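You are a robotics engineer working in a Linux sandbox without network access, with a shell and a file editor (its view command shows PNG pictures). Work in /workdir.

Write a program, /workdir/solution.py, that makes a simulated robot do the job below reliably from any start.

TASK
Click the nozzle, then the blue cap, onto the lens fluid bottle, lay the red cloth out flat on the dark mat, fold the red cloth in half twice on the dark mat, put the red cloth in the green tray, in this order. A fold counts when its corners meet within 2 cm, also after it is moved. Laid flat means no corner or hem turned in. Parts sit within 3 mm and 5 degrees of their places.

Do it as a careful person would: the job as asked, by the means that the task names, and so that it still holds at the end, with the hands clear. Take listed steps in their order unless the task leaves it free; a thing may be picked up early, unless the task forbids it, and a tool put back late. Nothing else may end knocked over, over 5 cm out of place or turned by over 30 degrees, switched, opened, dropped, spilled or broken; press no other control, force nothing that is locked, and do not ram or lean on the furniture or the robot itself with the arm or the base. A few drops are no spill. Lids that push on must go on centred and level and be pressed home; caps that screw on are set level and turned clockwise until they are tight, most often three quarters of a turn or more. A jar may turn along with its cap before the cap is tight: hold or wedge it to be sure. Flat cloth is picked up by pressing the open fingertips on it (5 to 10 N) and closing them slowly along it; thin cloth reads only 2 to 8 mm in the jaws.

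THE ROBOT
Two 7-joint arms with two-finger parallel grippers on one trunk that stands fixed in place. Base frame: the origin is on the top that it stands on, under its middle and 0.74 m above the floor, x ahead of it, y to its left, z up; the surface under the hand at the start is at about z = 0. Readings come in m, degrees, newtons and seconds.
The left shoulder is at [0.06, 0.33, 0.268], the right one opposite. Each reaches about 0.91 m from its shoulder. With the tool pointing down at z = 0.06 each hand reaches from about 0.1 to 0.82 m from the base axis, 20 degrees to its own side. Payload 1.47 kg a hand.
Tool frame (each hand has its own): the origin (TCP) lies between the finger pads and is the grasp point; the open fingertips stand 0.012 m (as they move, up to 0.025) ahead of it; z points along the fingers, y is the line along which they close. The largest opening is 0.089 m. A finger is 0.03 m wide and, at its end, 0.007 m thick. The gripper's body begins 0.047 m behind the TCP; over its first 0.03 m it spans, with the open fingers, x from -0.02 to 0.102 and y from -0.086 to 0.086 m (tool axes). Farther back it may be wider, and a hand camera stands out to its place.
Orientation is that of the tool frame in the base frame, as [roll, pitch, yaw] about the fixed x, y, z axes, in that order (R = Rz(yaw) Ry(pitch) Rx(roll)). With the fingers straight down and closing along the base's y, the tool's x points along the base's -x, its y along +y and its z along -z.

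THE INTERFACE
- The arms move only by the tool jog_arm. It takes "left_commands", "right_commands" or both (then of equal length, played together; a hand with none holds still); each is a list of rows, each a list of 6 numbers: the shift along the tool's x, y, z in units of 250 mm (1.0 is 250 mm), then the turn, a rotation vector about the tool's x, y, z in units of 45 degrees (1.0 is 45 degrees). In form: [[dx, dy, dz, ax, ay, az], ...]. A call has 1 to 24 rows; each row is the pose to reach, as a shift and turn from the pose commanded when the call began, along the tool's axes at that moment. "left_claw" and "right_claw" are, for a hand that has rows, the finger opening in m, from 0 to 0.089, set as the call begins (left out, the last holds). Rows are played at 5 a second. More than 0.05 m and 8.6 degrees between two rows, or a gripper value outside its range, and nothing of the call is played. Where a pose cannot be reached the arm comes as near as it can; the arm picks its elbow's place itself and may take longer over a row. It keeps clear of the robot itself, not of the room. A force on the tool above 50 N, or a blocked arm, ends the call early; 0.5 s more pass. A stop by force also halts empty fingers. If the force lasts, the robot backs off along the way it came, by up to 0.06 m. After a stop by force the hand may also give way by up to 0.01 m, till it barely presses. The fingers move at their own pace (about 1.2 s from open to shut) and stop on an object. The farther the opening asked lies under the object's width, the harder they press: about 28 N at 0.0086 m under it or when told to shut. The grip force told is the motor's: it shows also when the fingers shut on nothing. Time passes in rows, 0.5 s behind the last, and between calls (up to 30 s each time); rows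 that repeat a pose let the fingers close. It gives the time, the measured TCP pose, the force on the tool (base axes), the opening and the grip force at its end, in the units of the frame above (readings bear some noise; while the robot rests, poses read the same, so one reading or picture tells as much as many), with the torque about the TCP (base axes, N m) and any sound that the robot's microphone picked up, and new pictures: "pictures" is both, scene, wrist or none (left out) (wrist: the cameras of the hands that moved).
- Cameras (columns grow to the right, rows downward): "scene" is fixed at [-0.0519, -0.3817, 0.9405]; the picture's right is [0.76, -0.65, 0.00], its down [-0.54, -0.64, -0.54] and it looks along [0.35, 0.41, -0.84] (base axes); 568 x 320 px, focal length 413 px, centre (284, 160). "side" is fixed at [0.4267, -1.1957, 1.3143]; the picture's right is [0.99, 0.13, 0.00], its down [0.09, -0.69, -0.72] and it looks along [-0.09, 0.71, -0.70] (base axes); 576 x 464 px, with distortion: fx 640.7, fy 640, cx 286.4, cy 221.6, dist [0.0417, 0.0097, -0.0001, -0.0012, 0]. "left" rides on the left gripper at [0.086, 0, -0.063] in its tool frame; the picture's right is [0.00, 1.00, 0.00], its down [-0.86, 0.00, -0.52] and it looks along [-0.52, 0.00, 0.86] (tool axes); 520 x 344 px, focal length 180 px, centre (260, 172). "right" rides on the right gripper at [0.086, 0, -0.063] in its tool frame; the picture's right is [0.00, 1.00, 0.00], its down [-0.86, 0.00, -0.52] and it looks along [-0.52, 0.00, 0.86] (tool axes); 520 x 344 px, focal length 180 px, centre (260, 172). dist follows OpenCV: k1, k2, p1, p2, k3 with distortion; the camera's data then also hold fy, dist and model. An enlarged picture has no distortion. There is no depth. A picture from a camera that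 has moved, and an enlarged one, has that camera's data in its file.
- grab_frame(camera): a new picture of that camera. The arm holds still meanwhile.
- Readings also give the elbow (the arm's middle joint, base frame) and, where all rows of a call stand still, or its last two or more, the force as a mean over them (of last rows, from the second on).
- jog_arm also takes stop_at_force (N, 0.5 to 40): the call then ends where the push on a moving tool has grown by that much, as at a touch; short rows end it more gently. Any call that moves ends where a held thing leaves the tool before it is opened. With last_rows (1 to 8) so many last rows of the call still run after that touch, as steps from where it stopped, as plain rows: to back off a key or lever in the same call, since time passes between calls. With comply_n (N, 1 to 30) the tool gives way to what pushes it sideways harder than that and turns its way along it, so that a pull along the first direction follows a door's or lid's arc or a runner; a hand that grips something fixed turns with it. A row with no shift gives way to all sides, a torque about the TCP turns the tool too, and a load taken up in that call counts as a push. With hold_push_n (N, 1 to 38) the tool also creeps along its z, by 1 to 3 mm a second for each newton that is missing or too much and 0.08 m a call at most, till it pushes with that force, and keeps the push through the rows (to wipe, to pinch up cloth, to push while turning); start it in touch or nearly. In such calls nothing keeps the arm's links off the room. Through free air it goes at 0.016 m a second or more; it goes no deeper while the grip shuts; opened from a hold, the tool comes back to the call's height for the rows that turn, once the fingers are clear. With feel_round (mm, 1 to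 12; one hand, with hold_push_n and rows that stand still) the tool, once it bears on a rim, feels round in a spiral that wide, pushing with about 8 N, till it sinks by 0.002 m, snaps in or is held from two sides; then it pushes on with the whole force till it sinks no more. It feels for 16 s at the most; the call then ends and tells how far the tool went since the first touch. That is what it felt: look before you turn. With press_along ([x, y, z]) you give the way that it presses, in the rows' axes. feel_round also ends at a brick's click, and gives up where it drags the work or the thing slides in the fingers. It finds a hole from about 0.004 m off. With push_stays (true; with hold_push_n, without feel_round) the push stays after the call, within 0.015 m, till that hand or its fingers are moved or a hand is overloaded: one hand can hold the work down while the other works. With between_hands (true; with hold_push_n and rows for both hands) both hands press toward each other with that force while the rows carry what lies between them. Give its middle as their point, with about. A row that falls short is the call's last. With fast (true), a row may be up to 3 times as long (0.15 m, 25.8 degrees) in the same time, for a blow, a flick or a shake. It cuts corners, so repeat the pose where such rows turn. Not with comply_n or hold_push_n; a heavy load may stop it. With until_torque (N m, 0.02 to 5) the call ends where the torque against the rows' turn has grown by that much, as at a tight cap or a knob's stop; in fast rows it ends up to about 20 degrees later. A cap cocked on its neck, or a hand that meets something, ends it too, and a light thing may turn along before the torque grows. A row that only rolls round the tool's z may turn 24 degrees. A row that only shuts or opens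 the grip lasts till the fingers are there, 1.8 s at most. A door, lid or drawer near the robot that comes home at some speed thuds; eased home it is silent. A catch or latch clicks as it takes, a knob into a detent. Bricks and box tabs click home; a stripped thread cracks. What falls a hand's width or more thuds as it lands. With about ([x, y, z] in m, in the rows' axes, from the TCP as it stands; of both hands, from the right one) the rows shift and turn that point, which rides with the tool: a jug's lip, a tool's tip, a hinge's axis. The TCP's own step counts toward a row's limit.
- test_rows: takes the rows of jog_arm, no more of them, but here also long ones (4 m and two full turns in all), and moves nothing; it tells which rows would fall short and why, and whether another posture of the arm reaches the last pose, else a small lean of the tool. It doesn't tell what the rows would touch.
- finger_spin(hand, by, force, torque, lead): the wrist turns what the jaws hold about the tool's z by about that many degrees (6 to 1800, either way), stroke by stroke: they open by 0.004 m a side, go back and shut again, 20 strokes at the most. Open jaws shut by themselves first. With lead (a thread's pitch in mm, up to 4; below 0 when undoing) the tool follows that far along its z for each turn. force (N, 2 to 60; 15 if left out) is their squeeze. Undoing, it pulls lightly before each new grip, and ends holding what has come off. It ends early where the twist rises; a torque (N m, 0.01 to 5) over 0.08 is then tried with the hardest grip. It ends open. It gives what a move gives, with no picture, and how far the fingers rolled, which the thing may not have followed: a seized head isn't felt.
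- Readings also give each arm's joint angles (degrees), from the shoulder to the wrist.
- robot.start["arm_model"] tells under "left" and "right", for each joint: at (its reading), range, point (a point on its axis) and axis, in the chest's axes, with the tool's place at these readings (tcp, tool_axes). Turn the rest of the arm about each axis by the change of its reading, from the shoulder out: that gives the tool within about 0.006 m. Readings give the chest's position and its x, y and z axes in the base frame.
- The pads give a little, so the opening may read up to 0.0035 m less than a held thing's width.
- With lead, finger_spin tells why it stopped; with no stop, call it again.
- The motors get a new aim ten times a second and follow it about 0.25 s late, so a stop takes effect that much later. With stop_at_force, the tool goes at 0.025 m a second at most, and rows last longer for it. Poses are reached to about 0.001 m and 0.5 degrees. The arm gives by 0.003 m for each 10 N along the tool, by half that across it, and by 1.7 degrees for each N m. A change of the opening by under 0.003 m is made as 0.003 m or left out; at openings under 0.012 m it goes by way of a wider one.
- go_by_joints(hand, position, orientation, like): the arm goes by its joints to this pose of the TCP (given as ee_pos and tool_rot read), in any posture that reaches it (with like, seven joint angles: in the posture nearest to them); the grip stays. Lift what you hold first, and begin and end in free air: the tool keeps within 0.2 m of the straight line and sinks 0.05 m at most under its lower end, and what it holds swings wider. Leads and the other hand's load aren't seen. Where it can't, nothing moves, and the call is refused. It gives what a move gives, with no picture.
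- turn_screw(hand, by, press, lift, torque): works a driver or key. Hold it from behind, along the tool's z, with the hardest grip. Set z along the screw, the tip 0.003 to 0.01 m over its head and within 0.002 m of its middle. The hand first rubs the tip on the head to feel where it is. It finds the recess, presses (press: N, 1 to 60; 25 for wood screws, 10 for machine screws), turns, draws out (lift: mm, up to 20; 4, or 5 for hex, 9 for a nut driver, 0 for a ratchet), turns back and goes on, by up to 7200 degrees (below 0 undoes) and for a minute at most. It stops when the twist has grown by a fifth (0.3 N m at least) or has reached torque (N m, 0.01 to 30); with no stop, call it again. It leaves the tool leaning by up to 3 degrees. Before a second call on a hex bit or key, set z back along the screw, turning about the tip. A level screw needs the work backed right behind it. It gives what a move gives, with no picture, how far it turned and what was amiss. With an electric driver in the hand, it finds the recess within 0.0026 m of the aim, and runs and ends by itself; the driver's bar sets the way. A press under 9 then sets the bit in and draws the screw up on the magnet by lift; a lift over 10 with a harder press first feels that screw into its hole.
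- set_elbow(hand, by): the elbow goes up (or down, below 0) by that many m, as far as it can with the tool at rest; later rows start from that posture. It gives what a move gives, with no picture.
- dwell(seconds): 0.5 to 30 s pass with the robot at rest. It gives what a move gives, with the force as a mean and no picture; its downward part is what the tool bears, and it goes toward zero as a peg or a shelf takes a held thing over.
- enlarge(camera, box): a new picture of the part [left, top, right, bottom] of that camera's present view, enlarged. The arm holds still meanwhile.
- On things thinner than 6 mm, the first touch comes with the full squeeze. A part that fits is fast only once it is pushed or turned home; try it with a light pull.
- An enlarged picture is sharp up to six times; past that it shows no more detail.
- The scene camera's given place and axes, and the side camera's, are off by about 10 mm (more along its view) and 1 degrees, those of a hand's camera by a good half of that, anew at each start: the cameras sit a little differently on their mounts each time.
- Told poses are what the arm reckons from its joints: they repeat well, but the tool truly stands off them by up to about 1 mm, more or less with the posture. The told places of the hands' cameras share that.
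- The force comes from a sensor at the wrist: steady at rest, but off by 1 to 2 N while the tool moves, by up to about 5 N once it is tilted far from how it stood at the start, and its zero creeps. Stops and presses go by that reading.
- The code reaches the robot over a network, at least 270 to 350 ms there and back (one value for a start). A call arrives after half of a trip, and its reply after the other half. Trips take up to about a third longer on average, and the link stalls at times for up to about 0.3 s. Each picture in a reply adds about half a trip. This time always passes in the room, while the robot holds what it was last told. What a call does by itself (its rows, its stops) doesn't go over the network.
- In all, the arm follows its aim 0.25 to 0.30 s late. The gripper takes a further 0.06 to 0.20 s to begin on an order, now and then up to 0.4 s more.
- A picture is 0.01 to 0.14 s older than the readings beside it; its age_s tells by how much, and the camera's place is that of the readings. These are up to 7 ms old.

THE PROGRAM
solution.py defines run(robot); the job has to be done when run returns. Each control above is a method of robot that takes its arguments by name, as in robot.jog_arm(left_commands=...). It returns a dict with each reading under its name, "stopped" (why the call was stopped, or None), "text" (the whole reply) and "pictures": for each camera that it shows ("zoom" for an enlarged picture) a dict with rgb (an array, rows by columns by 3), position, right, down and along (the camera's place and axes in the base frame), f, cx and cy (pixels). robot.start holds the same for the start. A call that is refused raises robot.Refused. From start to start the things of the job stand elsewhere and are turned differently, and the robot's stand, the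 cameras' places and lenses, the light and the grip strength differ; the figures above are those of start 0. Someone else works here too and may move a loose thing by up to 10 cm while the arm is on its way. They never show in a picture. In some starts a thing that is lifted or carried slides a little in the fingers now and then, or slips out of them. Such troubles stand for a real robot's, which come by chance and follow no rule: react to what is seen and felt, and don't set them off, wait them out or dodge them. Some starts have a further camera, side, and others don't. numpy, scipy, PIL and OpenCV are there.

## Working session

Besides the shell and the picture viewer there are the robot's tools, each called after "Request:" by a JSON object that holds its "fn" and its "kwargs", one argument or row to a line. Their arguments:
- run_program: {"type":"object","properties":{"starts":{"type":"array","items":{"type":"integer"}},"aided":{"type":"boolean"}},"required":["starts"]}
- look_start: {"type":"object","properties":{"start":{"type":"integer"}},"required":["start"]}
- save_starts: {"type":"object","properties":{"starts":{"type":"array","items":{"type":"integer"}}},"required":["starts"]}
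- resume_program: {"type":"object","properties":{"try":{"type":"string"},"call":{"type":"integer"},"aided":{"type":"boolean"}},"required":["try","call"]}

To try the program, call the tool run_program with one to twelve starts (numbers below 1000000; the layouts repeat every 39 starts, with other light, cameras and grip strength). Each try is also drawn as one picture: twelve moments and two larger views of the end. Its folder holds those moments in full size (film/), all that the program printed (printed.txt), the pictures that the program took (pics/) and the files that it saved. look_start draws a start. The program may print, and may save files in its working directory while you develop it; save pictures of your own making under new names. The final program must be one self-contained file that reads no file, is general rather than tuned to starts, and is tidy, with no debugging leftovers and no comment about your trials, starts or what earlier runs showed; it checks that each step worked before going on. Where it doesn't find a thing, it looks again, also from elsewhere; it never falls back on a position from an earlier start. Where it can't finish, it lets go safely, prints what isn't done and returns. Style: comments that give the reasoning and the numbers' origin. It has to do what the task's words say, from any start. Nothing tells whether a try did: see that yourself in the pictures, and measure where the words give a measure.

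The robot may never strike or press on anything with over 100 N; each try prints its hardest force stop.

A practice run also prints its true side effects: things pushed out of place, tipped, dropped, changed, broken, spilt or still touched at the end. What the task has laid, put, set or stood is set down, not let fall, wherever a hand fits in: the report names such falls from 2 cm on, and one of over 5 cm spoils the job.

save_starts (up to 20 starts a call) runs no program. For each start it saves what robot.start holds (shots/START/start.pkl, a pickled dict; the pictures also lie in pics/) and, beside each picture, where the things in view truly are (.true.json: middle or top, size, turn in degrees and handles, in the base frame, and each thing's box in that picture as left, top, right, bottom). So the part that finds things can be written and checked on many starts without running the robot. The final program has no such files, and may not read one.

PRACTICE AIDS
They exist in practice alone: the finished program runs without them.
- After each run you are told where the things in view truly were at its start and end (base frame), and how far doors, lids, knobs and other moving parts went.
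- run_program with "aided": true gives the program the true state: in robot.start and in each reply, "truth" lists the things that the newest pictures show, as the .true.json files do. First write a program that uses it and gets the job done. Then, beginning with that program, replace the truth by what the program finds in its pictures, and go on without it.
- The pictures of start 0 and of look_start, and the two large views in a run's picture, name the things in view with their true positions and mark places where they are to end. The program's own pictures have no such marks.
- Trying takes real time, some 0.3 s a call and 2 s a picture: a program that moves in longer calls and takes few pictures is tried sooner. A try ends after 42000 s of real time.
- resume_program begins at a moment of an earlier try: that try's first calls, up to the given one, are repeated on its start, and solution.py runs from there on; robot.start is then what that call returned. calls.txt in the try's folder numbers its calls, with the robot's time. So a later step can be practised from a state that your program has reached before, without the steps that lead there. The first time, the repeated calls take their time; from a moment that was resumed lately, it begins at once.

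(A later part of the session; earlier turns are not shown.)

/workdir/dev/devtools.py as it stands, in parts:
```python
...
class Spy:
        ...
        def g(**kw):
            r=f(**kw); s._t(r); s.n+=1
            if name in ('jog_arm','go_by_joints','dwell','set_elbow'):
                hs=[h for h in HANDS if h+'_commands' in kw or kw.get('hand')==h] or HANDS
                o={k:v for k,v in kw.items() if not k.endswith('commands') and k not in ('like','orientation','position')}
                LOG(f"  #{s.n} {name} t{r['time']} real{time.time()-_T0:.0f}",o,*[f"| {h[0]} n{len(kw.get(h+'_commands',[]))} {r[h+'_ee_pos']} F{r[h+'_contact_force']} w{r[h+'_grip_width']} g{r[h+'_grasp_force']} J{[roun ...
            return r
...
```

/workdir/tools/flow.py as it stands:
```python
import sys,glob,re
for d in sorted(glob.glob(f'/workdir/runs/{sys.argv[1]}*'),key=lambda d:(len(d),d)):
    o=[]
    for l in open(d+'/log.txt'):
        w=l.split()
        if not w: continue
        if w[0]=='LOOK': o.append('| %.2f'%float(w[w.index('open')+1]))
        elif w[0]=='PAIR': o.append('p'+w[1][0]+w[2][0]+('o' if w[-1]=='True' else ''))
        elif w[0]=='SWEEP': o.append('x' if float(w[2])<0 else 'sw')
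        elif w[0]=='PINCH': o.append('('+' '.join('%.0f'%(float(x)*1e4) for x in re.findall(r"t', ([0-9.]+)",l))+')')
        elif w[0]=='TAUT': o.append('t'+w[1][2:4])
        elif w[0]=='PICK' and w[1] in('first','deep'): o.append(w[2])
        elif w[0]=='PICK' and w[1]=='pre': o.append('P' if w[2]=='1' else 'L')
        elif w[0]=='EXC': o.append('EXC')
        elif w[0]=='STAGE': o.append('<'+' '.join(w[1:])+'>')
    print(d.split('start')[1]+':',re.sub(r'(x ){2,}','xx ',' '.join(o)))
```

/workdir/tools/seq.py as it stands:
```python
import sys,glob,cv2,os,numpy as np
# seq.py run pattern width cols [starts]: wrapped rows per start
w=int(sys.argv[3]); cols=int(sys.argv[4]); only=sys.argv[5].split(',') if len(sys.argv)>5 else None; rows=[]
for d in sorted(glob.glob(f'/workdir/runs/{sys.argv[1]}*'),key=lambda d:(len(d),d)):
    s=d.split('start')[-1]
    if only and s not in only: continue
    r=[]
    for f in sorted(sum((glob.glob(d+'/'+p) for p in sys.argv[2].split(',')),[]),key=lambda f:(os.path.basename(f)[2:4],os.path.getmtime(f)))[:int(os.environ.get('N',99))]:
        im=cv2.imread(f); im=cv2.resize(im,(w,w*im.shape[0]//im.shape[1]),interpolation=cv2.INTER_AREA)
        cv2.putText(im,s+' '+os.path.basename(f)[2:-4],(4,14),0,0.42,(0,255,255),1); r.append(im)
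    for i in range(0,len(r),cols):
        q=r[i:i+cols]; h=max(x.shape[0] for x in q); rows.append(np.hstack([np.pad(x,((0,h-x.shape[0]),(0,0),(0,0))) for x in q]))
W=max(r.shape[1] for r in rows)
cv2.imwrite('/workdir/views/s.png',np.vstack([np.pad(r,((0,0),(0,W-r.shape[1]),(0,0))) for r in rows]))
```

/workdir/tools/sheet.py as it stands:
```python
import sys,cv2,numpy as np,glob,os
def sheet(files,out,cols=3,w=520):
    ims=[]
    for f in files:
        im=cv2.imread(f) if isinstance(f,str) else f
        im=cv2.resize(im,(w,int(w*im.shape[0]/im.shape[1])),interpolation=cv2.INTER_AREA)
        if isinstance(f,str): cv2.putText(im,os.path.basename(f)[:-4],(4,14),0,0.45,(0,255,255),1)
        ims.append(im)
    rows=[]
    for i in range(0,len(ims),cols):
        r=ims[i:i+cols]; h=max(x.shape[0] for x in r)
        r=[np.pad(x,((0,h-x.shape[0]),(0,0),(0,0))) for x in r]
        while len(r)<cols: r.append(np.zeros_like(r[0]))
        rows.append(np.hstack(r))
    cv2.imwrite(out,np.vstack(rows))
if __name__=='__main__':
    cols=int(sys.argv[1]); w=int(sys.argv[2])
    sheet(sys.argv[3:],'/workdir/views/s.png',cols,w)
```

```bash
cd /workdir; for s in 11 14 19 21 7 25 26 28; do echo "== $s"; grep -h -E "^OFF [a-z0-9]+ 2|PICK|STAGE (packet|tray)" runs/046_start$s/log.txt | grep -v -E "c0|c1|c3|laid" | head -14 | cut -c1-120; grep PINCH runs/046_start$s/log.txt | tail -2 | head -1; done 2>&1
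```

```text
== 11
OFF before 2 e [141, 151, -143, -150] u [-77, -78, -70, -67]
PICK p2 (0.012, 0.04)
OFF seeded 2 e [141, 148, -140, -146] u [-60, -57, -55, -53] z [1, 1, 1, 1] top 0.034 spread 294
OFF drawn 2 e [132, 137, -126, -133] u [-65, -67, -68, -66] z [1, 1, 1, 1] top 0.034 spread 270
OFF again 2 e [140, 144, -123, -131] u [-57, -59, -72, -71] z [1, 1, 1, 1] top 0.034 spread 275
OFF seeded 2 e [139, 144, -123, -131] u [-49, -51, -67, -66] z [1, 1, 1, 1] top 0.046 spread 276
OFF drawn 2 e [129, 133, -119, -128] u [-59, -61, -68, -66] z [1, 1, 1, 1] top 0.045 spread 261
OFF z50 2 e [127, 131, -120, -128] u [-57, -60, -65, -63] z [1, 1, 1, 1] top 0.049 spread 259
OFF tent 2 e [113, 115, -103, -112] u [-60, -64, -65, -63] z [1, 1, 1, 1] top 0.075 spread 226
OFF hung 2 e [-10, 3, -20, -24] u [11, -49, -60, 7] z [1, 16, 40, 1] top 0.179 spread 81
OFF released 2 e [-176, -147, -145, -176] u [-1, -56, -63, 5] z [3, 1, 1, 7] top 0.027 spread 75
STAGE packet spread 75
OFF c2 2 e [-170, -149, -144, -169] u [24, -31, -33, 26] z [19, 5, 5, 24] top 0.045 spread 67
STAGE tray spread 67
PINCH [('left', 0.0026, 27.8), ('right', 0.0102, 27.8)]
== 14
OFF before 2 e [148, 150, -148, -141] u [-70, -72, -76, -73]
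PICK p2 (0.012, 0.046)
OFF seeded 2 e [145, 147, -145, -139] u [-54, -55, -61, -60] z [1, 3, 1, 1] top 0.034 spread 292
OFF drawn 2 e [132, 132, -130, -126] u [-69, -69, -77, -73] z [1, 3, 1, 1] top 0.035 spread 263
OFF again 2 e [136, 136, -130, -126] u [-64, -64, -75, -72] z [1, 3, 2, 1] top 0.035 spread 266
OFF seeded 2 e [136, 136, -131, -126] u [-52, -52, -66, -63] z [1, 3, 2, 1] top 0.054 spread 268
OFF drawn 2 e [127, 119, -113, -109] u [-55, -62, -78, -74] z [1, 3, 2, 1] top 0.053 spread 241
OFF z50 2 e [129, 119, -114, -109] u [-53, -61, -75, -70] z [1, 3, 2, 1] top 0.049 spread 243
OFF tent 2 e [116, 105, -98, -95] u [-59, -66, -78, -73] z [1, 3, 2, 1] top 0.073 spread 215
OFF hung 2 e [-11, 21, -27, -25] u [-53, -63, -75, -65] z [19, 40, 42, 45] top 0.179 spread 50
OFF released 2 e [-157, -132, -142, -135] u [-52, -69, -73, -70] z [1, 1, 1, 1] top 0.019 spread 30
STAGE packet spread 30
OFF c2 2 e [-173, -152, -152, -153] u [-15, -35, -45, -39] z [5, 5, 5, 5] top 0.043 spread 37
STAGE tray spread 37
PINCH [('left', 0.0024, 28.3), ('right', 0.0032, 5.3)]
== 19
OFF before 2 e [141, 147, -144, -153] u [-65, -69, -71, -65]
PICK p2 (0.012, 0.04)
OFF seeded 2 e [139, 142, -140, -150] u [-50, -51, -53, -49] z [1, 3, 1, 1] top 0.035 spread 291
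OFF drawn 2 e [123, 126, -124, -133] u [-68, -70, -72, -70] z [1, 3, 1, 1] top 0.035 spread 259
OFF again 2 e [138, 136, -135, -145] u [-53, -59, -60, -56] z [1, 5, 1, 2] top 0.035 spread 282
OFF seeded 2 e [135, 131, -133, -144] u [-47, -53, -48, -44] z [1, 4, 1, 1] top 0.054 spread 279
OFF drawn 2 e [126, 119, -120, -131] u [-55, -64, -57, -54] z [1, 3, 1, 1] top 0.054 spread 257
OFF z50 2 e [128, 121, -117, -129] u [-50, -60, -59, -55] z [1, 3, 1, 1] top 0.048 spread 258
OFF tent 2 e [115, 104, -107, -121] u [-56, -68, -61, -58] z [1, 3, 1, 2] top 0.074 spread 236
OFF hung 2 e [55, 17, -2, -9] u [65, -63, -45, 44] z [1, 29, 27, 1] top 0.179 spread 136
OFF released 2 e [-134, -144, -146, -194] u [83, -62, -49, 101] z [1, 1, 1, 2] top 0.033 spread 171
STAGE packet spread 171
PINCH [('left', 0.0019, 27.7), ('right', 0.0019, 27.8)]
== 21
OFF before 2 e [147, 151, -146, -146] u [-73, -74, -73, -67]
PICK p2 (0.012, 0.046)
OFF seeded 2 e [145, 148, -143, -142] u [-52, -52, -55, -52] z [2, 4, 3, 1] top 0.034 spread 292
OFF drawn 2 e [130, 134, -129, -128] u [-68, -68, -70, -66] z [1, 3, 2, 1] top 0.034 spread 263
OFF again 2 e [139, 142, -135, -134] u [-60, -59, -65, -61] z [2, 4, 2, 1] top 0.034 spread 277
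OFF seeded 2 e [136, 139, -136, -133] u [-52, -52, -55, -52] z [2, 4, 3, 1] top 0.052 spread 274
OFF drawn 2 e [118, 120, -116, -115] u [-62, -62, -66, -62] z [2, 3, 2, 1] top 0.053 spread 236
OFF z50 2 e [117, 120, -116, -115] u [-60, -60, -65, -61] z [1, 3, 2, 1] top 0.048 spread 236
OFF tent 2 e [97, 100, -102, -103] u [-69, -70, -71, -69] z [1, 4, 2, 1] top 0.074 spread 203
OFF hung 2 e [9, 12, -23, -16] u [-63, -63, -64, -64] z [34, 35, 41, 32] top 0.18 spread 36
OFF released 2 e [-142, -130, -141, -144] u [-65, -73, -67, -67] z [1, 1, 3, 1] top 0.016 spread 15
STAGE packet spread 15
OFF c2 2 e [-148, -143, -146, -148] u [-43, -49, -45, -42] z [13, 13, 16, 15] top 0.037 spread 9
STAGE tray spread 9
PINCH [('left', 0.0024, 26.9), ('right', 0.0036, 27.6)]
== 7
OFF before 2 e [147, 147, -146, -147] u [-74, -78, -77, -74]
PICK p2 (0.012, 0.04)
OFF seeded 2 e [143, 144, -143, -143] u [-57, -60, -62, -60] z [1, 3, 2, 1] top 0.034 spread 287
OFF drawn 2 e [130, 129, -129, -129] u [-72, -76, -77, -74] z [1, 2, 2, 1] top 0.034 spread 259
OFF again 2 e [137, 136, -137, -137] u [-64, -68, -68, -65] z [1, 3, 2, 1] top 0.034 spread 274
OFF seeded 2 e [135, 134, -133, -134] u [-55, -60, -59, -55] z [1, 3, 2, 1] top 0.053 spread 269
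OFF drawn 2 e [120, 118, -116, -117] u [-64, -68, -74, -72] z [1, 3, 3, 1] top 0.053 spread 237
OFF z50 2 e [117, 116, -116, -119] u [-61, -65, -70, -67] z [1, 2, 3, 1] top 0.048 spread 236
OFF tent 2 e [100, 99, -103, -110] u [-69, -72, -70, -65] z [1, 3, 2, 1] top 0.075 spread 210
OFF hung 2 e [24, 30, -10, 1] u [-72, -73, -76, -67] z [42, 43, 46, 28] top 0.18 spread 40
OFF released 2 e [-136, -127, -138, -150] u [-73, -77, -71, -66] z [2, 1, 4, 1] top 0.02 spread 25
STAGE packet spread 25
OFF c2 2 e [-160, -151, -152, -169] u [-19, -26, -21, -5] z [7, 5, 9, 5] top 0.048 spread 28
STAGE tray spread 28
PINCH [('left', 0.0023, 27.8), ('right', 0.0029, 25.2)]
== 25
OFF before 2 e [146, 148, -146, -146] u [-77, -79, -74, -69]
PICK p2 (0.012, 0.046)
OFF seeded 2 e [141, 143, -141, -140] u [-61, -61, -62, -57] z [1, 3, 8, 1] top 0.035 spread 285
OFF drawn 2 e [129, 130, -128, -128] u [-72, -73, -76, -69] z [1, 3, 7, 1] top 0.035 spread 258
OFF again 2 e [141, 142, -134, -133] u [-58, -60, -68, -64] z [1, 3, 8, 1] top 0.035 spread 276
OFF seeded 2 e [139, 140, -141, -141] u [-55, -56, -53, -47] z [1, 3, 8, 1] top 0.051 spread 282
OFF drawn 2 e [120, 121, -125, -125] u [-68, -70, -69, -61] z [1, 2, 7, 1] top 0.052 spread 247
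OFF z50 2 e [118, 118, -127, -127] u [-63, -66, -62, -55] z [1, 1, 7, 1] top 0.048 spread 245
OFF tent 2 e [105, 105, -112, -112] u [-69, -71, -65, -58] z [1, 2, 7, 1] top 0.073 spread 217
OFF hung 2 e [7, 29, -54, -12] u [-60, -64, -65, -58] z [32, 45, 43, 36] top 0.178 spread 82
OFF released 2 e [-155, -118, -157, -156] u [-52, -45, -54, -47] z [1, 1, 12, 1] top 0.025 spread 42
STAGE packet spread 42
OFF c2 2 e [-153, -147, -155, -155] u [-42, -48, -44, -37] z [5, 5, 12, 5] top 0.043 spread 13
STAGE tray spread 13
PINCH [('left', 0.004, 3.2), ('right', 0.0028, 28.6)]
== 26
OFF before 2 e [148, 146, -145, -138] u [-69, -70, -74, -60]
PICK p2 (0.012, 0.046)
OFF seeded 2 e [147, 144, -141, -132] u [-52, -53, -59, -46] z [1, 2, 13, 10] top 0.036 spread 288
OFF drawn 2 e [133, 129, -128, -120] u [-69, -69, -74, -59] z [1, 2, 14, 10] top 0.036 spread 261
OFF again 2 e [141, 138, -133, -126] u [-57, -57, -68, -55] z [1, 2, 14, 10] top 0.036 spread 274
OFF seeded 2 e [139, 135, -132, -123] u [-49, -49, -62, -49] z [1, 2, 13, 10] top 0.053 spread 272
OFF drawn 2 e [124, 116, -113, -106] u [-62, -63, -73, -59] z [1, 2, 13, 10] top 0.054 spread 238
OFF z50 2 e [126, 119, -111, -105] u [-56, -58, -72, -58] z [1, 2, 14, 10] top 0.05 spread 238
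OFF tent 2 e [115, 102, -98, -92] u [-61, -64, -74, -60] z [1, 2, 14, 10] top 0.075 spread 214
OFF hung 2 e [-12, 3, -23, -20] u [-55, -60, -67, -57] z [16, 41, 37, 40] top 0.18 spread 30
OFF released 2 e [-157, -122, -142, -140] u [-58, -72, -68, -66] z [1, 1, 9, 7] top 0.019 spread 38
STAGE packet spread 38
OFF c2 2 e [-173, -143, -146, -151] u [-50, -66, -68, -62] z [17, 5, 12, 13] top 0.032 spread 36
STAGE tray spread 36
PINCH [('left', 0.0017, 28.0), ('right', 0.0031, 9.8)]
== 28
OFF before 2 e [150, 153, -142, -143] u [-73, -73, -77, -62]
PICK p2 (0.012, 0.04)
OFF seeded 2 e [147, 148, -142, -141] u [-54, -51, -60, -55] z [1, 5, 5, 3] top 0.036 spread 290
OFF drawn 2 e [134, 135, -127, -127] u [-67, -66, -74, -68] z [1, 5, 5, 2] top 0.035 spread 262
OFF again 2 e [143, 144, -138, -136] u [-58, -55, -66, -62] z [1, 4, 4, 3] top 0.035 spread 282
OFF seeded 2 e [141, 142, -134, -134] u [-45, -42, -56, -53] z [1, 4, 4, 2] top 0.053 spread 277
OFF drawn 2 e [131, 131, -120, -121] u [-52, -52, -67, -64] z [1, 3, 4, 3] top 0.052 spread 253
OFF z50 2 e [131, 130, -118, -120] u [-47, -48, -67, -61] z [1, 3, 6, 2] top 0.048 spread 252
OFF tent 2 e [116, 116, -104, -110] u [-52, -51, -70, -65] z [1, 3, 5, 2] top 0.073 spread 227
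OFF hung 2 e [-12, 3, -50, -31] u [-56, -40, -45, -51] z [21, 20, 46, 22] top 0.177 spread 59
OFF released 2 e [-157, -145, -143, -159] u [-52, -62, -66, -57] z [1, 1, 10, 6] top 0.025 spread 22
STAGE packet spread 22
OFF c2 2 e [-138, -123, -126, -138] u [-36, -48, -47, -38] z [5, 5, 15, 11] top 0.06 spread 19
STAGE tray spread 20
PINCH [('left', 0.0023, 27.8), ('right', 0.0023, 28.1)]
```

```bash
cd /workdir && python3 tools/flow.py 044 | sed 's/.*<flat/<flat/' | cut -c1-250; echo; python3 tools/flow.py 046 | cut -c1-400; grep -n -A16 "def pinch_strip" dev/fold_v4.py | tail -14
```

```text
<flat 9> (19 19) | 0.52 <fold1> | 0.52 (24 19) <fold2 none> | 0.48 <fold1> (36 113) <fold2 none> | 0.46 <fold1>
5: <assembled 219.7> | 0.28 p3h (37 21) t13 | 0.29 p3h (39 28) t11 | 0.30 p2h (21 21) t18 | 0.72 p01 (21 21) t26 | 0.88 xx sw | 0.92 xx p23 (21 21) t26 | 0.88 sw | 0.90 xx sw | 0.91 sw | 0.92 sw | 0.92 p12o (21 21) t27 | 0.83 xx pNN (23 23) t26 | 0.7
<flat 5> (20 20) | 0.52 <fold1> (28 24) <fold2 none> | 0.50 <fold1> (24 24) <fold2 none> | 0.49 <fold1> (24 108) <fold2 none>
<flat 6> (20 20) | 0.51 <fold1> | 0.51 (25 32) | 0.27 <packet spread 22> | 0.27 <tugged spread 20> (25) | 0.26 <tray spread 19> | 0.27 <traytug spread 19>
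<flat 7> (19 19) | 0.51 <fold1> | 0.52 (23 19) <fold2 none> | 0.50 <fold1> (23 30) | 0.26 <packet spread 39> | 0.27 <tugged spread 37> (110) | 0.29 <tray spread 53> | 0.29 <traytug spread 52>
<flat 3> (20 20) | 0.51 <fold1> | 0.51 (0 20) <fold2 none> | 0.49 <fold1> (16 32) | 0.25 <packet spread 47> | 0.26 <tugged spread 45> (24) | 0.25 <tray spread 38> | 0.28 <traytug spread 48>
<flat 11> (20 20) | 0.51 <fold1> | 0.51 (27 20) <fold2 none> | 0.50 <fold1> (24 104) <fold2 none> | 0.50 <fold1> (24 41) | 0.26 <packet spread 19> | 0.27 <tugged spread 19> (24) | 0.26 <tray spread 28> | 0.28 <traytug spread 31>
<flat 9> (20 20) | 0.51 <fold1> (23 36) | 0.26 <packet spread 11> | 0.27 <tugged spread 12> (26) | 0.27 <tray spread 24> | 0.28 <traytug spread 34>
<flat 6> (19 19) | 0.52 <fold1> | 0.52 (24 41) | 0.26 <packet spread 14> | 0.27 <tugged spread 15> (113) | 0.28 <tray spread 29> | 0.28 <traytug spread 28>
<flat 5> (19 0) <fold1 none>
<flat 6> (20 20) | 0.50 <fold1> (0 24) <fold2 none> | 0.50 <fold1> (4 27) <fold2 none> | 0.48 <fold1> (16 32) | 0.26 <packet spread 31> | 0.27 <tugged spread 26> (112) | 0.27 <tray spread 27> | 0.28 <traytug spread 30>
31: <assembled 218.7> | 0.27 pN2 (36 27) t20 | 0.27 p1h (23 40) t21 | 0.55 p01 (21 21) t23 | 0.75 p01 (21 21) t23 | 0.77 p0N (21 8) t24 | 0.34 p0h (21 21) t20 | 0.37 p0h (23 27) t14 | 0.32 p2h (32 17) t13 | 0.33 p0N (27 23) t25 | 0.37 p0N (27 80) t22

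3: | 0.31 p3h (15 42) t15 | 0.61 p30 (19 19) t25 | 0.92 sw | 0.95 x sw | 0.95 xx p30o (19 19) t26 | 0.71 pNN (46 19) t21 | 0.78 x sw | 0.86 sw | 0.87 sw | 0.88 pN0 (19 27) t23 | 0.88 sw | 0.87 xx sw | 0.88 sw | 0.88 sw | 0.88 p03o (15 19) t27 EXC
7: | 0.31 p3h (36 16) t20 | 0.51 p32 (21 21) t26 | 0.94 x sw | 0.97 sw | 0.98 <flat 5> (21 21) | 0.51 <fold1> (23 29) | 0.27 <packet spread 25> (21) | 0.27 <tray spread 28>
11: | 0.31 p3h (45 19) t19 | 0.54 p32 (19 19) t26 | 0.91 xx sw | 0.94 xx p12 (19 19) t27 | 0.96 sw | 0.98 <flat 6> (19 19) | 0.51 <fold1> (26 102) | 0.29 <packet spread 75> (19) | 0.29 <tray spread 67>
12: | 0.30 p3h (0 21) (16) t16 | 0.58 p02 (23 23) t30 | 0.47 p01 (23 21) t22 | 0.72 p01 (21 109) t24 | 0.72 p21 (39 21) t21 | 0.84 p10 (21 21) t22 | 0.89 sw x sw x sw | 0.89 xx sw | 0.95 xx p01o (21 23) t26 | 0.75 p32 (21 21) t26 | 0.96 sw | 0.95 p10 (21 16) t27 | 0.96 sw | 0.97 sw | 0.97 sw EXC
14: | 0.31 p3h (32 19) t15 | 0.39 p32 (19 19) t26 | 0.93 sw | 0.95 sw | 0.98 <flat 5> (19 19) | 0.51 <fold1> (24 32) | 0.27 <packet spread 30> (19) | 0.28 <tray spread 37>
19: | 0.31 p3h (56 19) t17 | 0.37 p2h (19 19) t14 | 0.59 p01 (19 19) t27 | 0.92 p01 (19 19) t27 | 0.94 p12 (19 16) t26 | 0.92 p01 (19 19) t27 | 0.95 p21 (19 19) t26 | 0.95 sw | 0.96 sw | 0.96 sw | 0.97 p2No (0 19) (0) | 0.94 sw | 0.96 sw | 0.98 <flat 14> (19 19) | 0.51 <fold1> (19 79) | 0.34 <packet spread 171>
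21: | 0.30 p3h (16 24) t12 | 0.52 p3N (24 48) t24 | 0.72 p12 (20 100) t26 | 0.93 sw | 0.94 sw | 0.91 sw | 0.91 p1N (20 20) t27 | 0.87 p30 (20 20) t28 | 0.94 x sw | 0.96 sw | 0.98 <flat 11> (20 20) | 0.51 <fold1> (24 36) | 0.26 <packet spread 15> (28) | 0.26 <tray spread 9>
22: | 0.28 p3h (35 20) t16 | 0.45 p02 (24 20) t33 | 0.48 p21 (0 29) (20) t23 | 0.48 pN0 (15 24) t22 | 0.42 p3N (0 29) (15) t13 | 0.43 pNN (33 44) t24 | 0.34 pN1 (35 24) t18 | 0.52 pN1 (33 20) t26 | 0.65 p01 (40 20) t26 | 0.65 p21 (24 20) t22 | 0.84 x sw | 0.88 sw | 0.90 sw | 0.90 sw | 0.89 sw EXC
23: | 0.30 p3h (0 22) (14) t14 | 0.50 p30 (58 0) (32) t22 | 0.59 p12 (22 22) t27 | 0.83 xx sw | 0.82 x sw | 0.83 sw | 0.85 sw | 0.86 pN3 (22 32) t24 | 0.83 sw | 0.83 xx sw | 0.84 sw | 0.84 sw | 0.85 p30o (22 22) t26 | 0.79 xx p2N (0 11) (108) t26 | 0.39 pNN (25 14) t21 EXC
25: | 0.28 p3h (52 20) t18 | 0.52 p32 (20 20) t25 | 0.90 xx sw | 0.93 x sw | 0.95 p03o (20 20) t27 | 0.85 sw | 0.88 x sw | 0.96 sw | 0.97 sw | 0.98 <flat 10> (20 20) | 0.51 <fold1> (40 28) | 0.26 <packet spread 42> (36) | 0.26 <tray spread 13>
26: | 0.31 p3h (31 19) t20 | 0.47 p32 (19 19) t25 | 0.92 sw | 0.96 sw | 0.98 <flat 5> (19 19) | 0.51 <fold1> (17 31) | 0.27 <packet spread 38> (19) | 0.28 <tray spread 36>
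28: | 0.31 p3h (26 20) t19 | 0.59 p32 (20 7) t33 | 0.30 pN2 (36 20) t26 | 0.68 pN0 (20 20) t27 | 0.80 xx sw | 0.82 xx p32 (20 20) t27 | 0.88 xx sw | 0.87 p01 (20 20) t28 | 0.92 x sw | 0.94 sw | 0.93 p30 (23 20) t23 | 0.89 x sw | 0.93 x sw | 0.95 sw | 0.98 <flat 15> (20 20) | 0.53 <fold1> (23 23) | 0.27 <packet spread 22> (23) | 0.27 <tray spread 20>
151-        At the open edge the lower layer would stay behind. So the left hand goes first and pulls its
152-        ridge lightly, which makes both layers rise alike between the right hand's fingers.
153-        """
154-        bench = self.bench
155-        self.hover(poses)
156-        self.set_on(poses, RIDGE)
157-        bench.stay(["right"], 3, hold_push_n=9)
158-        bench.stay(["left"], 3, hold_push_n=7)
159-        self.draw_in({"left": poses["left"]}, 7, 2)
160-        bench.stay(["left"], claw=0.0)
161-        bench.shift(["left"], up=0.025, speed=0.05, stop_at_force=2.5)
162-        bench.shift(["left"], across * 0.015, speed=0.01, stop_at_force=2)
163-        self.draw_in({"right": poses["right"]}, 9)
164-        bench.stay(["right"], claw=0.0)
```

```bash
cd /workdir && python3 tools/sheet.py 9 210 $(for s in 11 19 14 21 7 26; do ls runs/046_start$s/p_*.jpg | head -9; done)
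```

```text
(no output)
```

View /workdir/views/s.png

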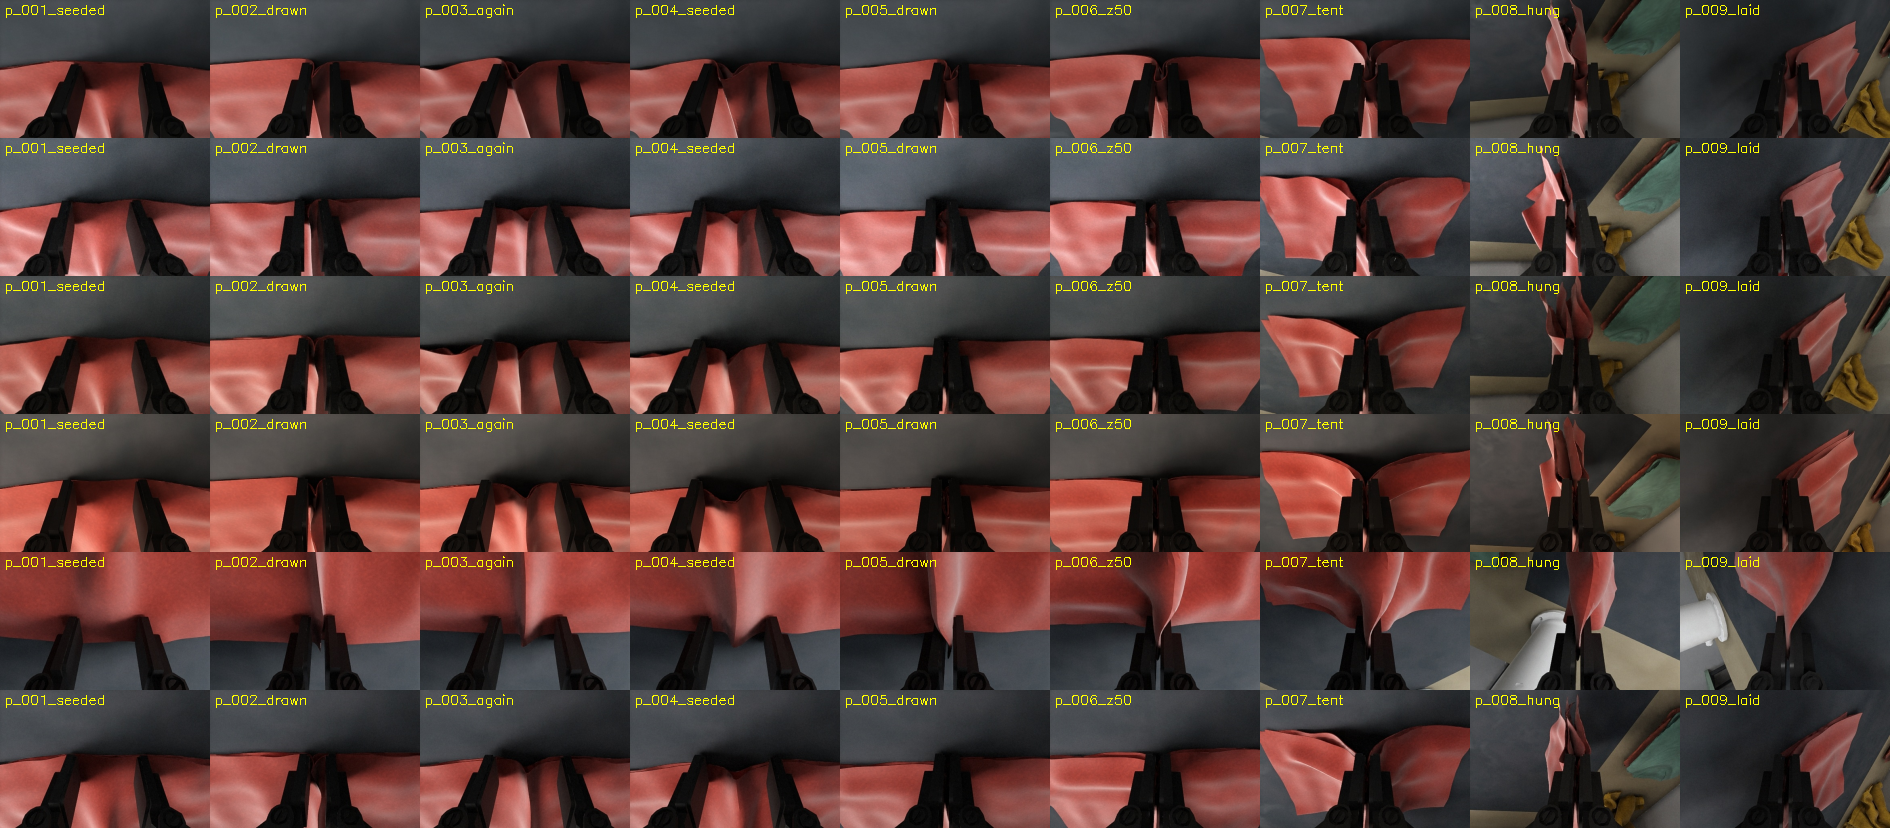

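```bash
cd /workdir && python3 - <<'EOF'
import glob,re
for d in sorted(glob.glob('runs/045_start*')):
    L=open(d+'/log.txt').read().split('\n')
    idx=[i for i,l in enumerate(L) if l.startswith('PICK p2')]
    for i in idx:
        out=[]
        for l in L[i:i+70]:
            if l.startswith('OFF hung'): break
            m=re.search(r'\| r n\d+ \[([^\]]*)\] F\[([^\]]*)\] w([\d.]+) g([-\d.]+)',l)
            if m and float(m[3])<0.04:
                out.append('z%.1f/w%.1f/g%.0f/F%.0f'%(float(m[1].split(',')[2])*1000,float(m[3])*1000,float(m[4]),float(m[2].split(',')[2])))
        print(d[9:],L[i][8:],*out)
EOF
```

```text
start11 (16, 1) z27.1/w30.1/g3/F13 z27.2/w15.4/g1/F15 z27.2/w6.1/g4/F16 z27.1/w6.1/g4/F16 z38.7/w1.9/g28/F-0 z85.0/w1.9/g28/F-0 z188.5/w1.9/g28/F-0
start12 (16, 1) z27.7/w29.6/g2/F15 z28.1/w17.9/g1/F15 z27.8/w4.7/g5/F16 z27.8/w4.7/g5/F16 z38.4/w2.1/g28/F0 z85.3/w2.1/g28/F0 z198.1/w2.1/g28/F-1 z187.8/w2.1/g28/F-1
start14 (9, 1) z27.0/w30.7/g1/F8 z27.5/w17.3/g1/F9 z26.8/w5.1/g3/F9 z26.8/w4.0/g27/F8 z44.4/w4.0/g28/F-0 z85.2/w4.0/g28/F0 z188.3/w3.5/g28/F-0
start18 (16, 1) z27.0/w30.5/g2/F15 z27.2/w18.5/g2/F14 z27.1/w7.2/g4/F15 z27.1/w7.2/g5/F15 z39.4/w1.9/g24/F-0 z84.7/w1.9/g24/F-1 z188.7/w1.9/g24/F-0
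start19 (16, 1) z27.0/w30.4/g2/F15 z27.7/w16.3/g1/F14 z26.8/w4.3/g0/F14 z26.7/w1.9/g28/F14 z39.2/w1.9/g28/F-0 z85.2/w1.9/g27/F0 z190.3/w1.9/g28/F0
start21 (16, 0) z26.8/w31.2/g2/F14 z27.3/w17.6/g2/F15 z26.7/w5.2/g9/F15 z26.9/w4.0/g28/F16 z39.6/w3.6/g28/F-0 z84.9/w3.6/g28/F-0 z189.5/w3.6/g27/F0
start22 (9, 0) z27.9/w29.3/g2/F8 z28.0/w17.2/g1/F8 z28.0/w9.2/g16/F9 z27.8/w3.3/g27/F9 z42.2/w3.3/g28/F-1 z84.6/w3.3/g27/F-1 z188.7/w3.3/g28/F-1
start3 (9, 1) z27.1/w29.3/g2/F11 z27.6/w16.7/g0/F9 z26.9/w4.9/g0/F8 z26.7/w1.9/g28/F7 z44.5/w1.9/g28/F0 z85.5/w1.9/g28/F0 z188.7/w1.9/g28/F-0
start4 (16, 1) z26.8/w29.6/g2/F14 z27.1/w16.3/g0/F16 z26.5/w4.7/g0/F16 z26.4/w2.1/g28/F16 z39.0/w2.1/g28/F0 z85.7/w2.1/g28/F0 z186.4/w2.1/g28/F-0
start6 (9, 1) z26.0/w29.6/g1/F10 z26.2/w18.0/g1/F8 z26.1/w5.2/g8/F9 z26.0/w4.0/g28/F7 z43.9/w4.0/g28/F0 z84.7/w4.0/g28/F0 z190.2/w4.0/g28/F1
start7 (16, 1) z26.9/w30.7/g2/F14 z27.3/w17.2/g2/F16 z27.4/w6.5/g14/F16 z27.4/w6.5/g15/F16 z38.1/w2.9/g28/F0 z85.1/w2.3/g28/F-1 z190.2/w2.3/g29/F-1
```

```bash
cd /workdir && python3 tools/sheet.py 6 310 $(for s in 4 11 12 6 14; do ls runs/045_start$s/p_*.jpg | head -6; done)
```

```text
(no output)
```

View /workdir/views/s.png

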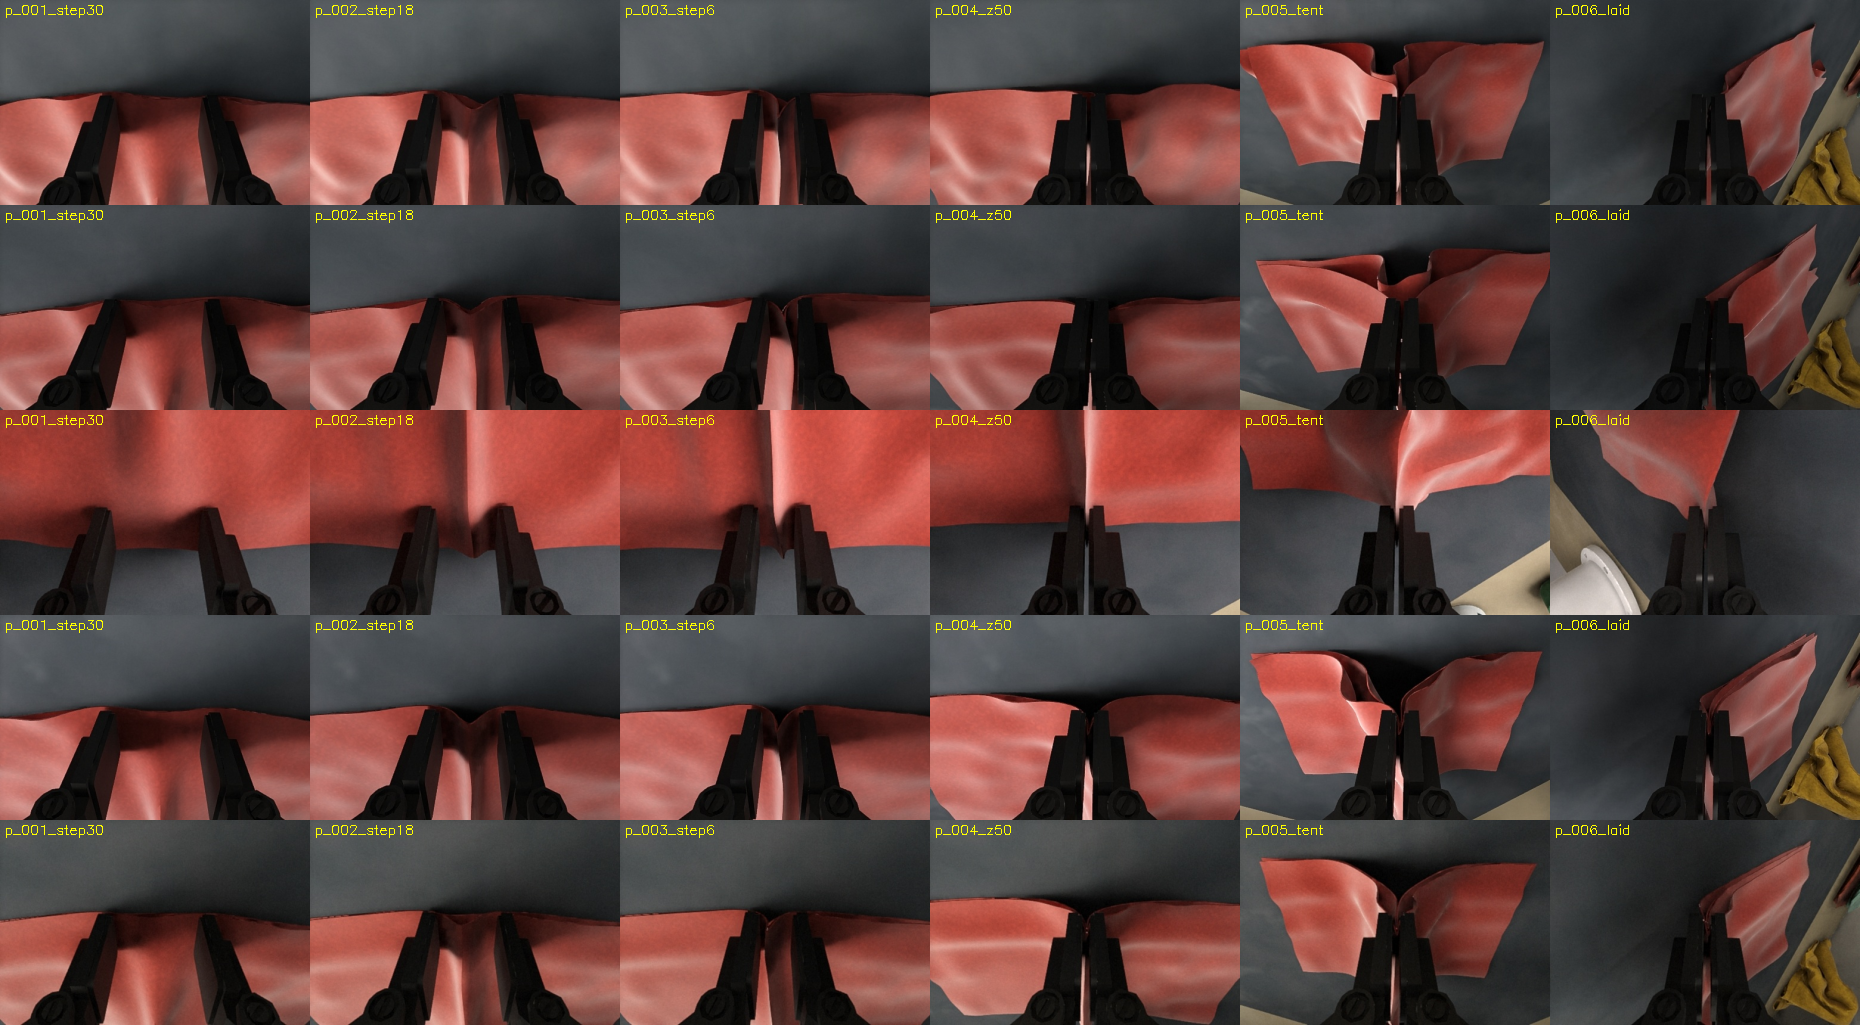

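```bash
cd /workdir && python3 - <<'EOF'
import cv2,glob,numpy as np
rows=[]
for tag in ('step30','step18','step6'):
  for grp in ([(3,19),(4,21),(11,19),(12,21),(18,19),(19,19)],[(6,40),(7,29),(14,40),(21,36),(22,33)]):
    r=[]
    for s,w in grp:
        im=cv2.imread(sorted(glob.glob(f'runs/045_start{s}/p_*{tag}.jpg'))[0])
        y0=130 if s not in (12,) else 170
        c=im[y0:y0+110,170:350].astype(float); c=(255*(c/255)**0.65).astype(np.uint8); c=cv2.resize(c,(320,196),interpolation=cv2.INTER_CUBIC)
        cv2.putText(c,f'{s} w{w} {tag}',(4,14),0,0.5,(0,255,255),1); r.append(c)
    while len(r)<6: r.append(np.zeros_like(r[0]))
    rows.append(np.hstack(r))
cv2.imwrite('views/s.png',np.vstack([rows[i] for i in (0,2,4,1,3,5)]))
EOF
```

```text
(no output)
```

View /workdir/views/s.png

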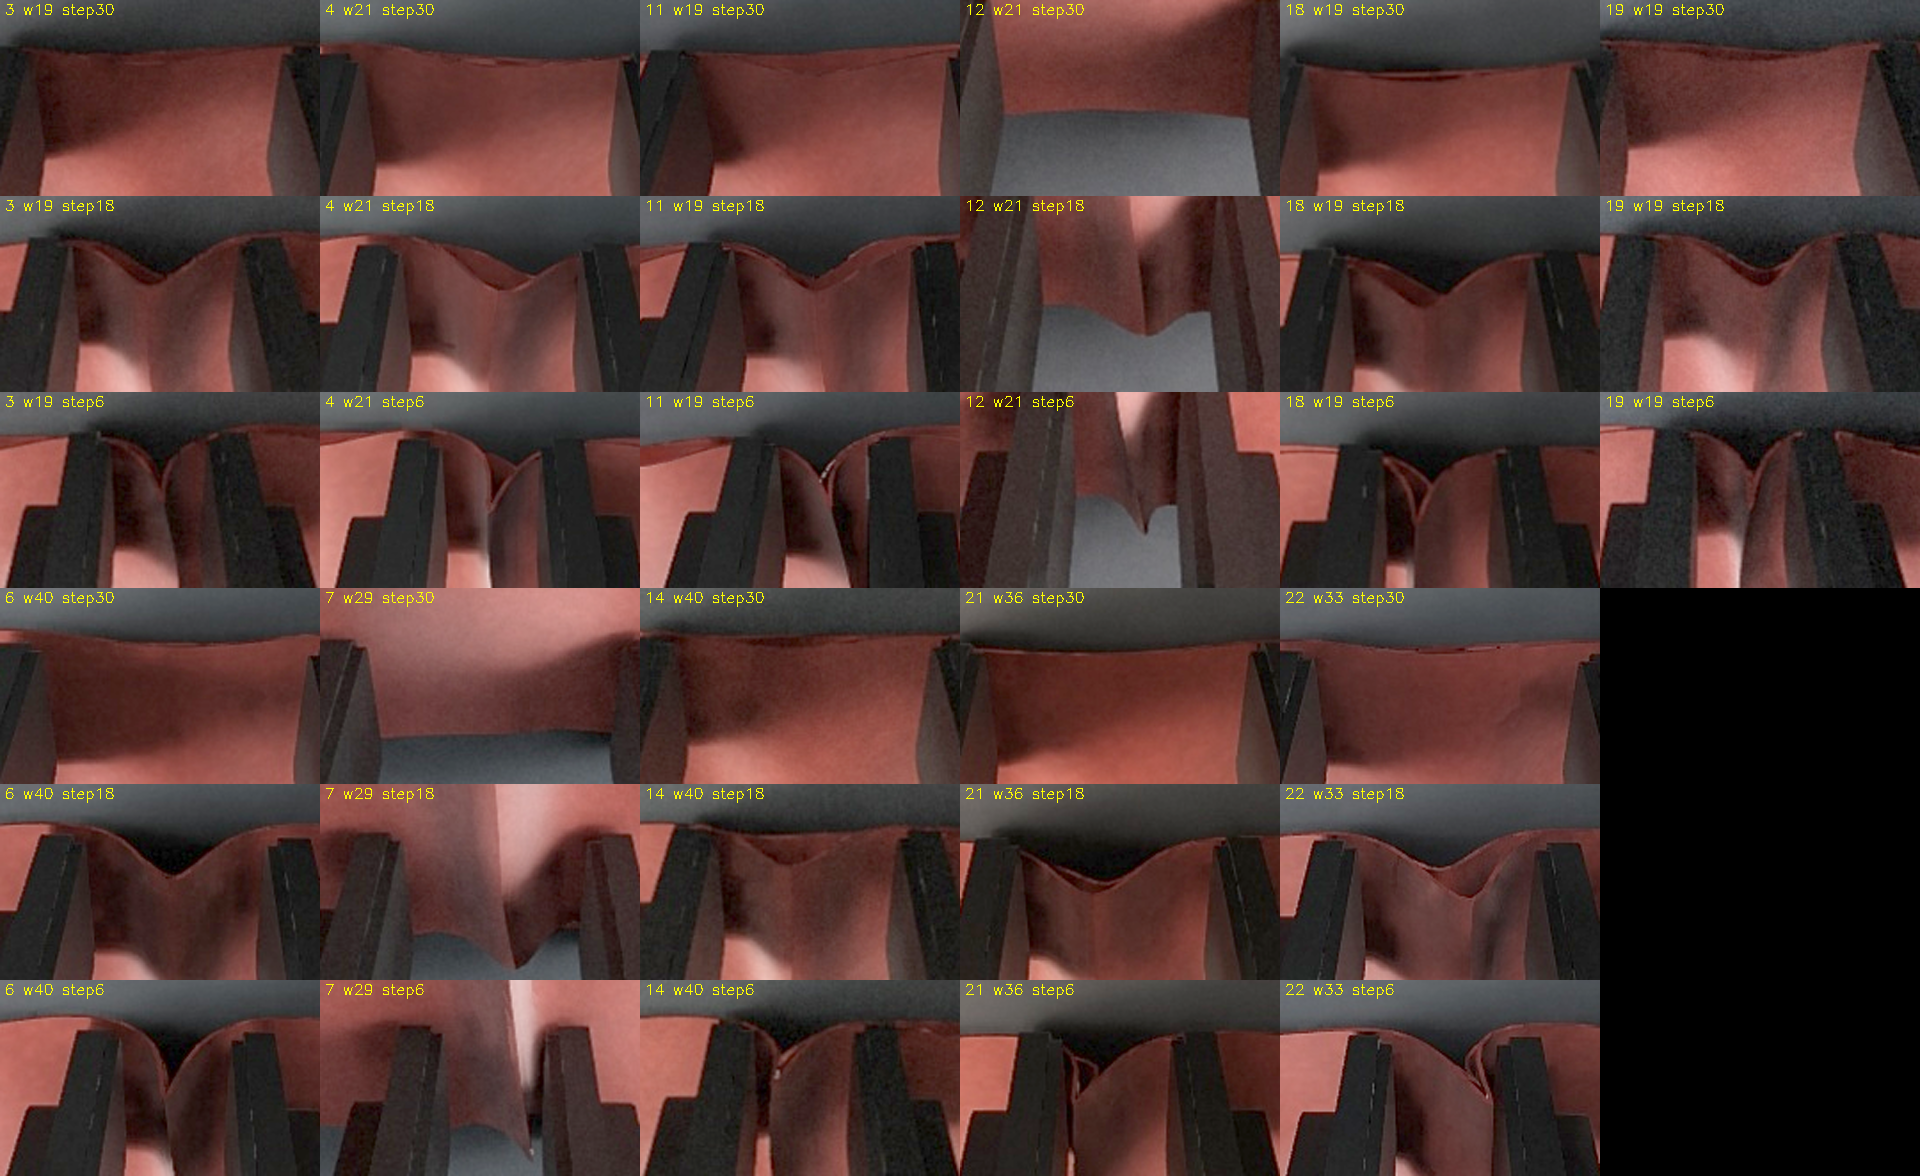

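```bash
cd /workdir && N=16 python3 tools/seq.py 046 'v_*flat*' 235 8 3,12,23 && echo ok
```

```text
ok
```

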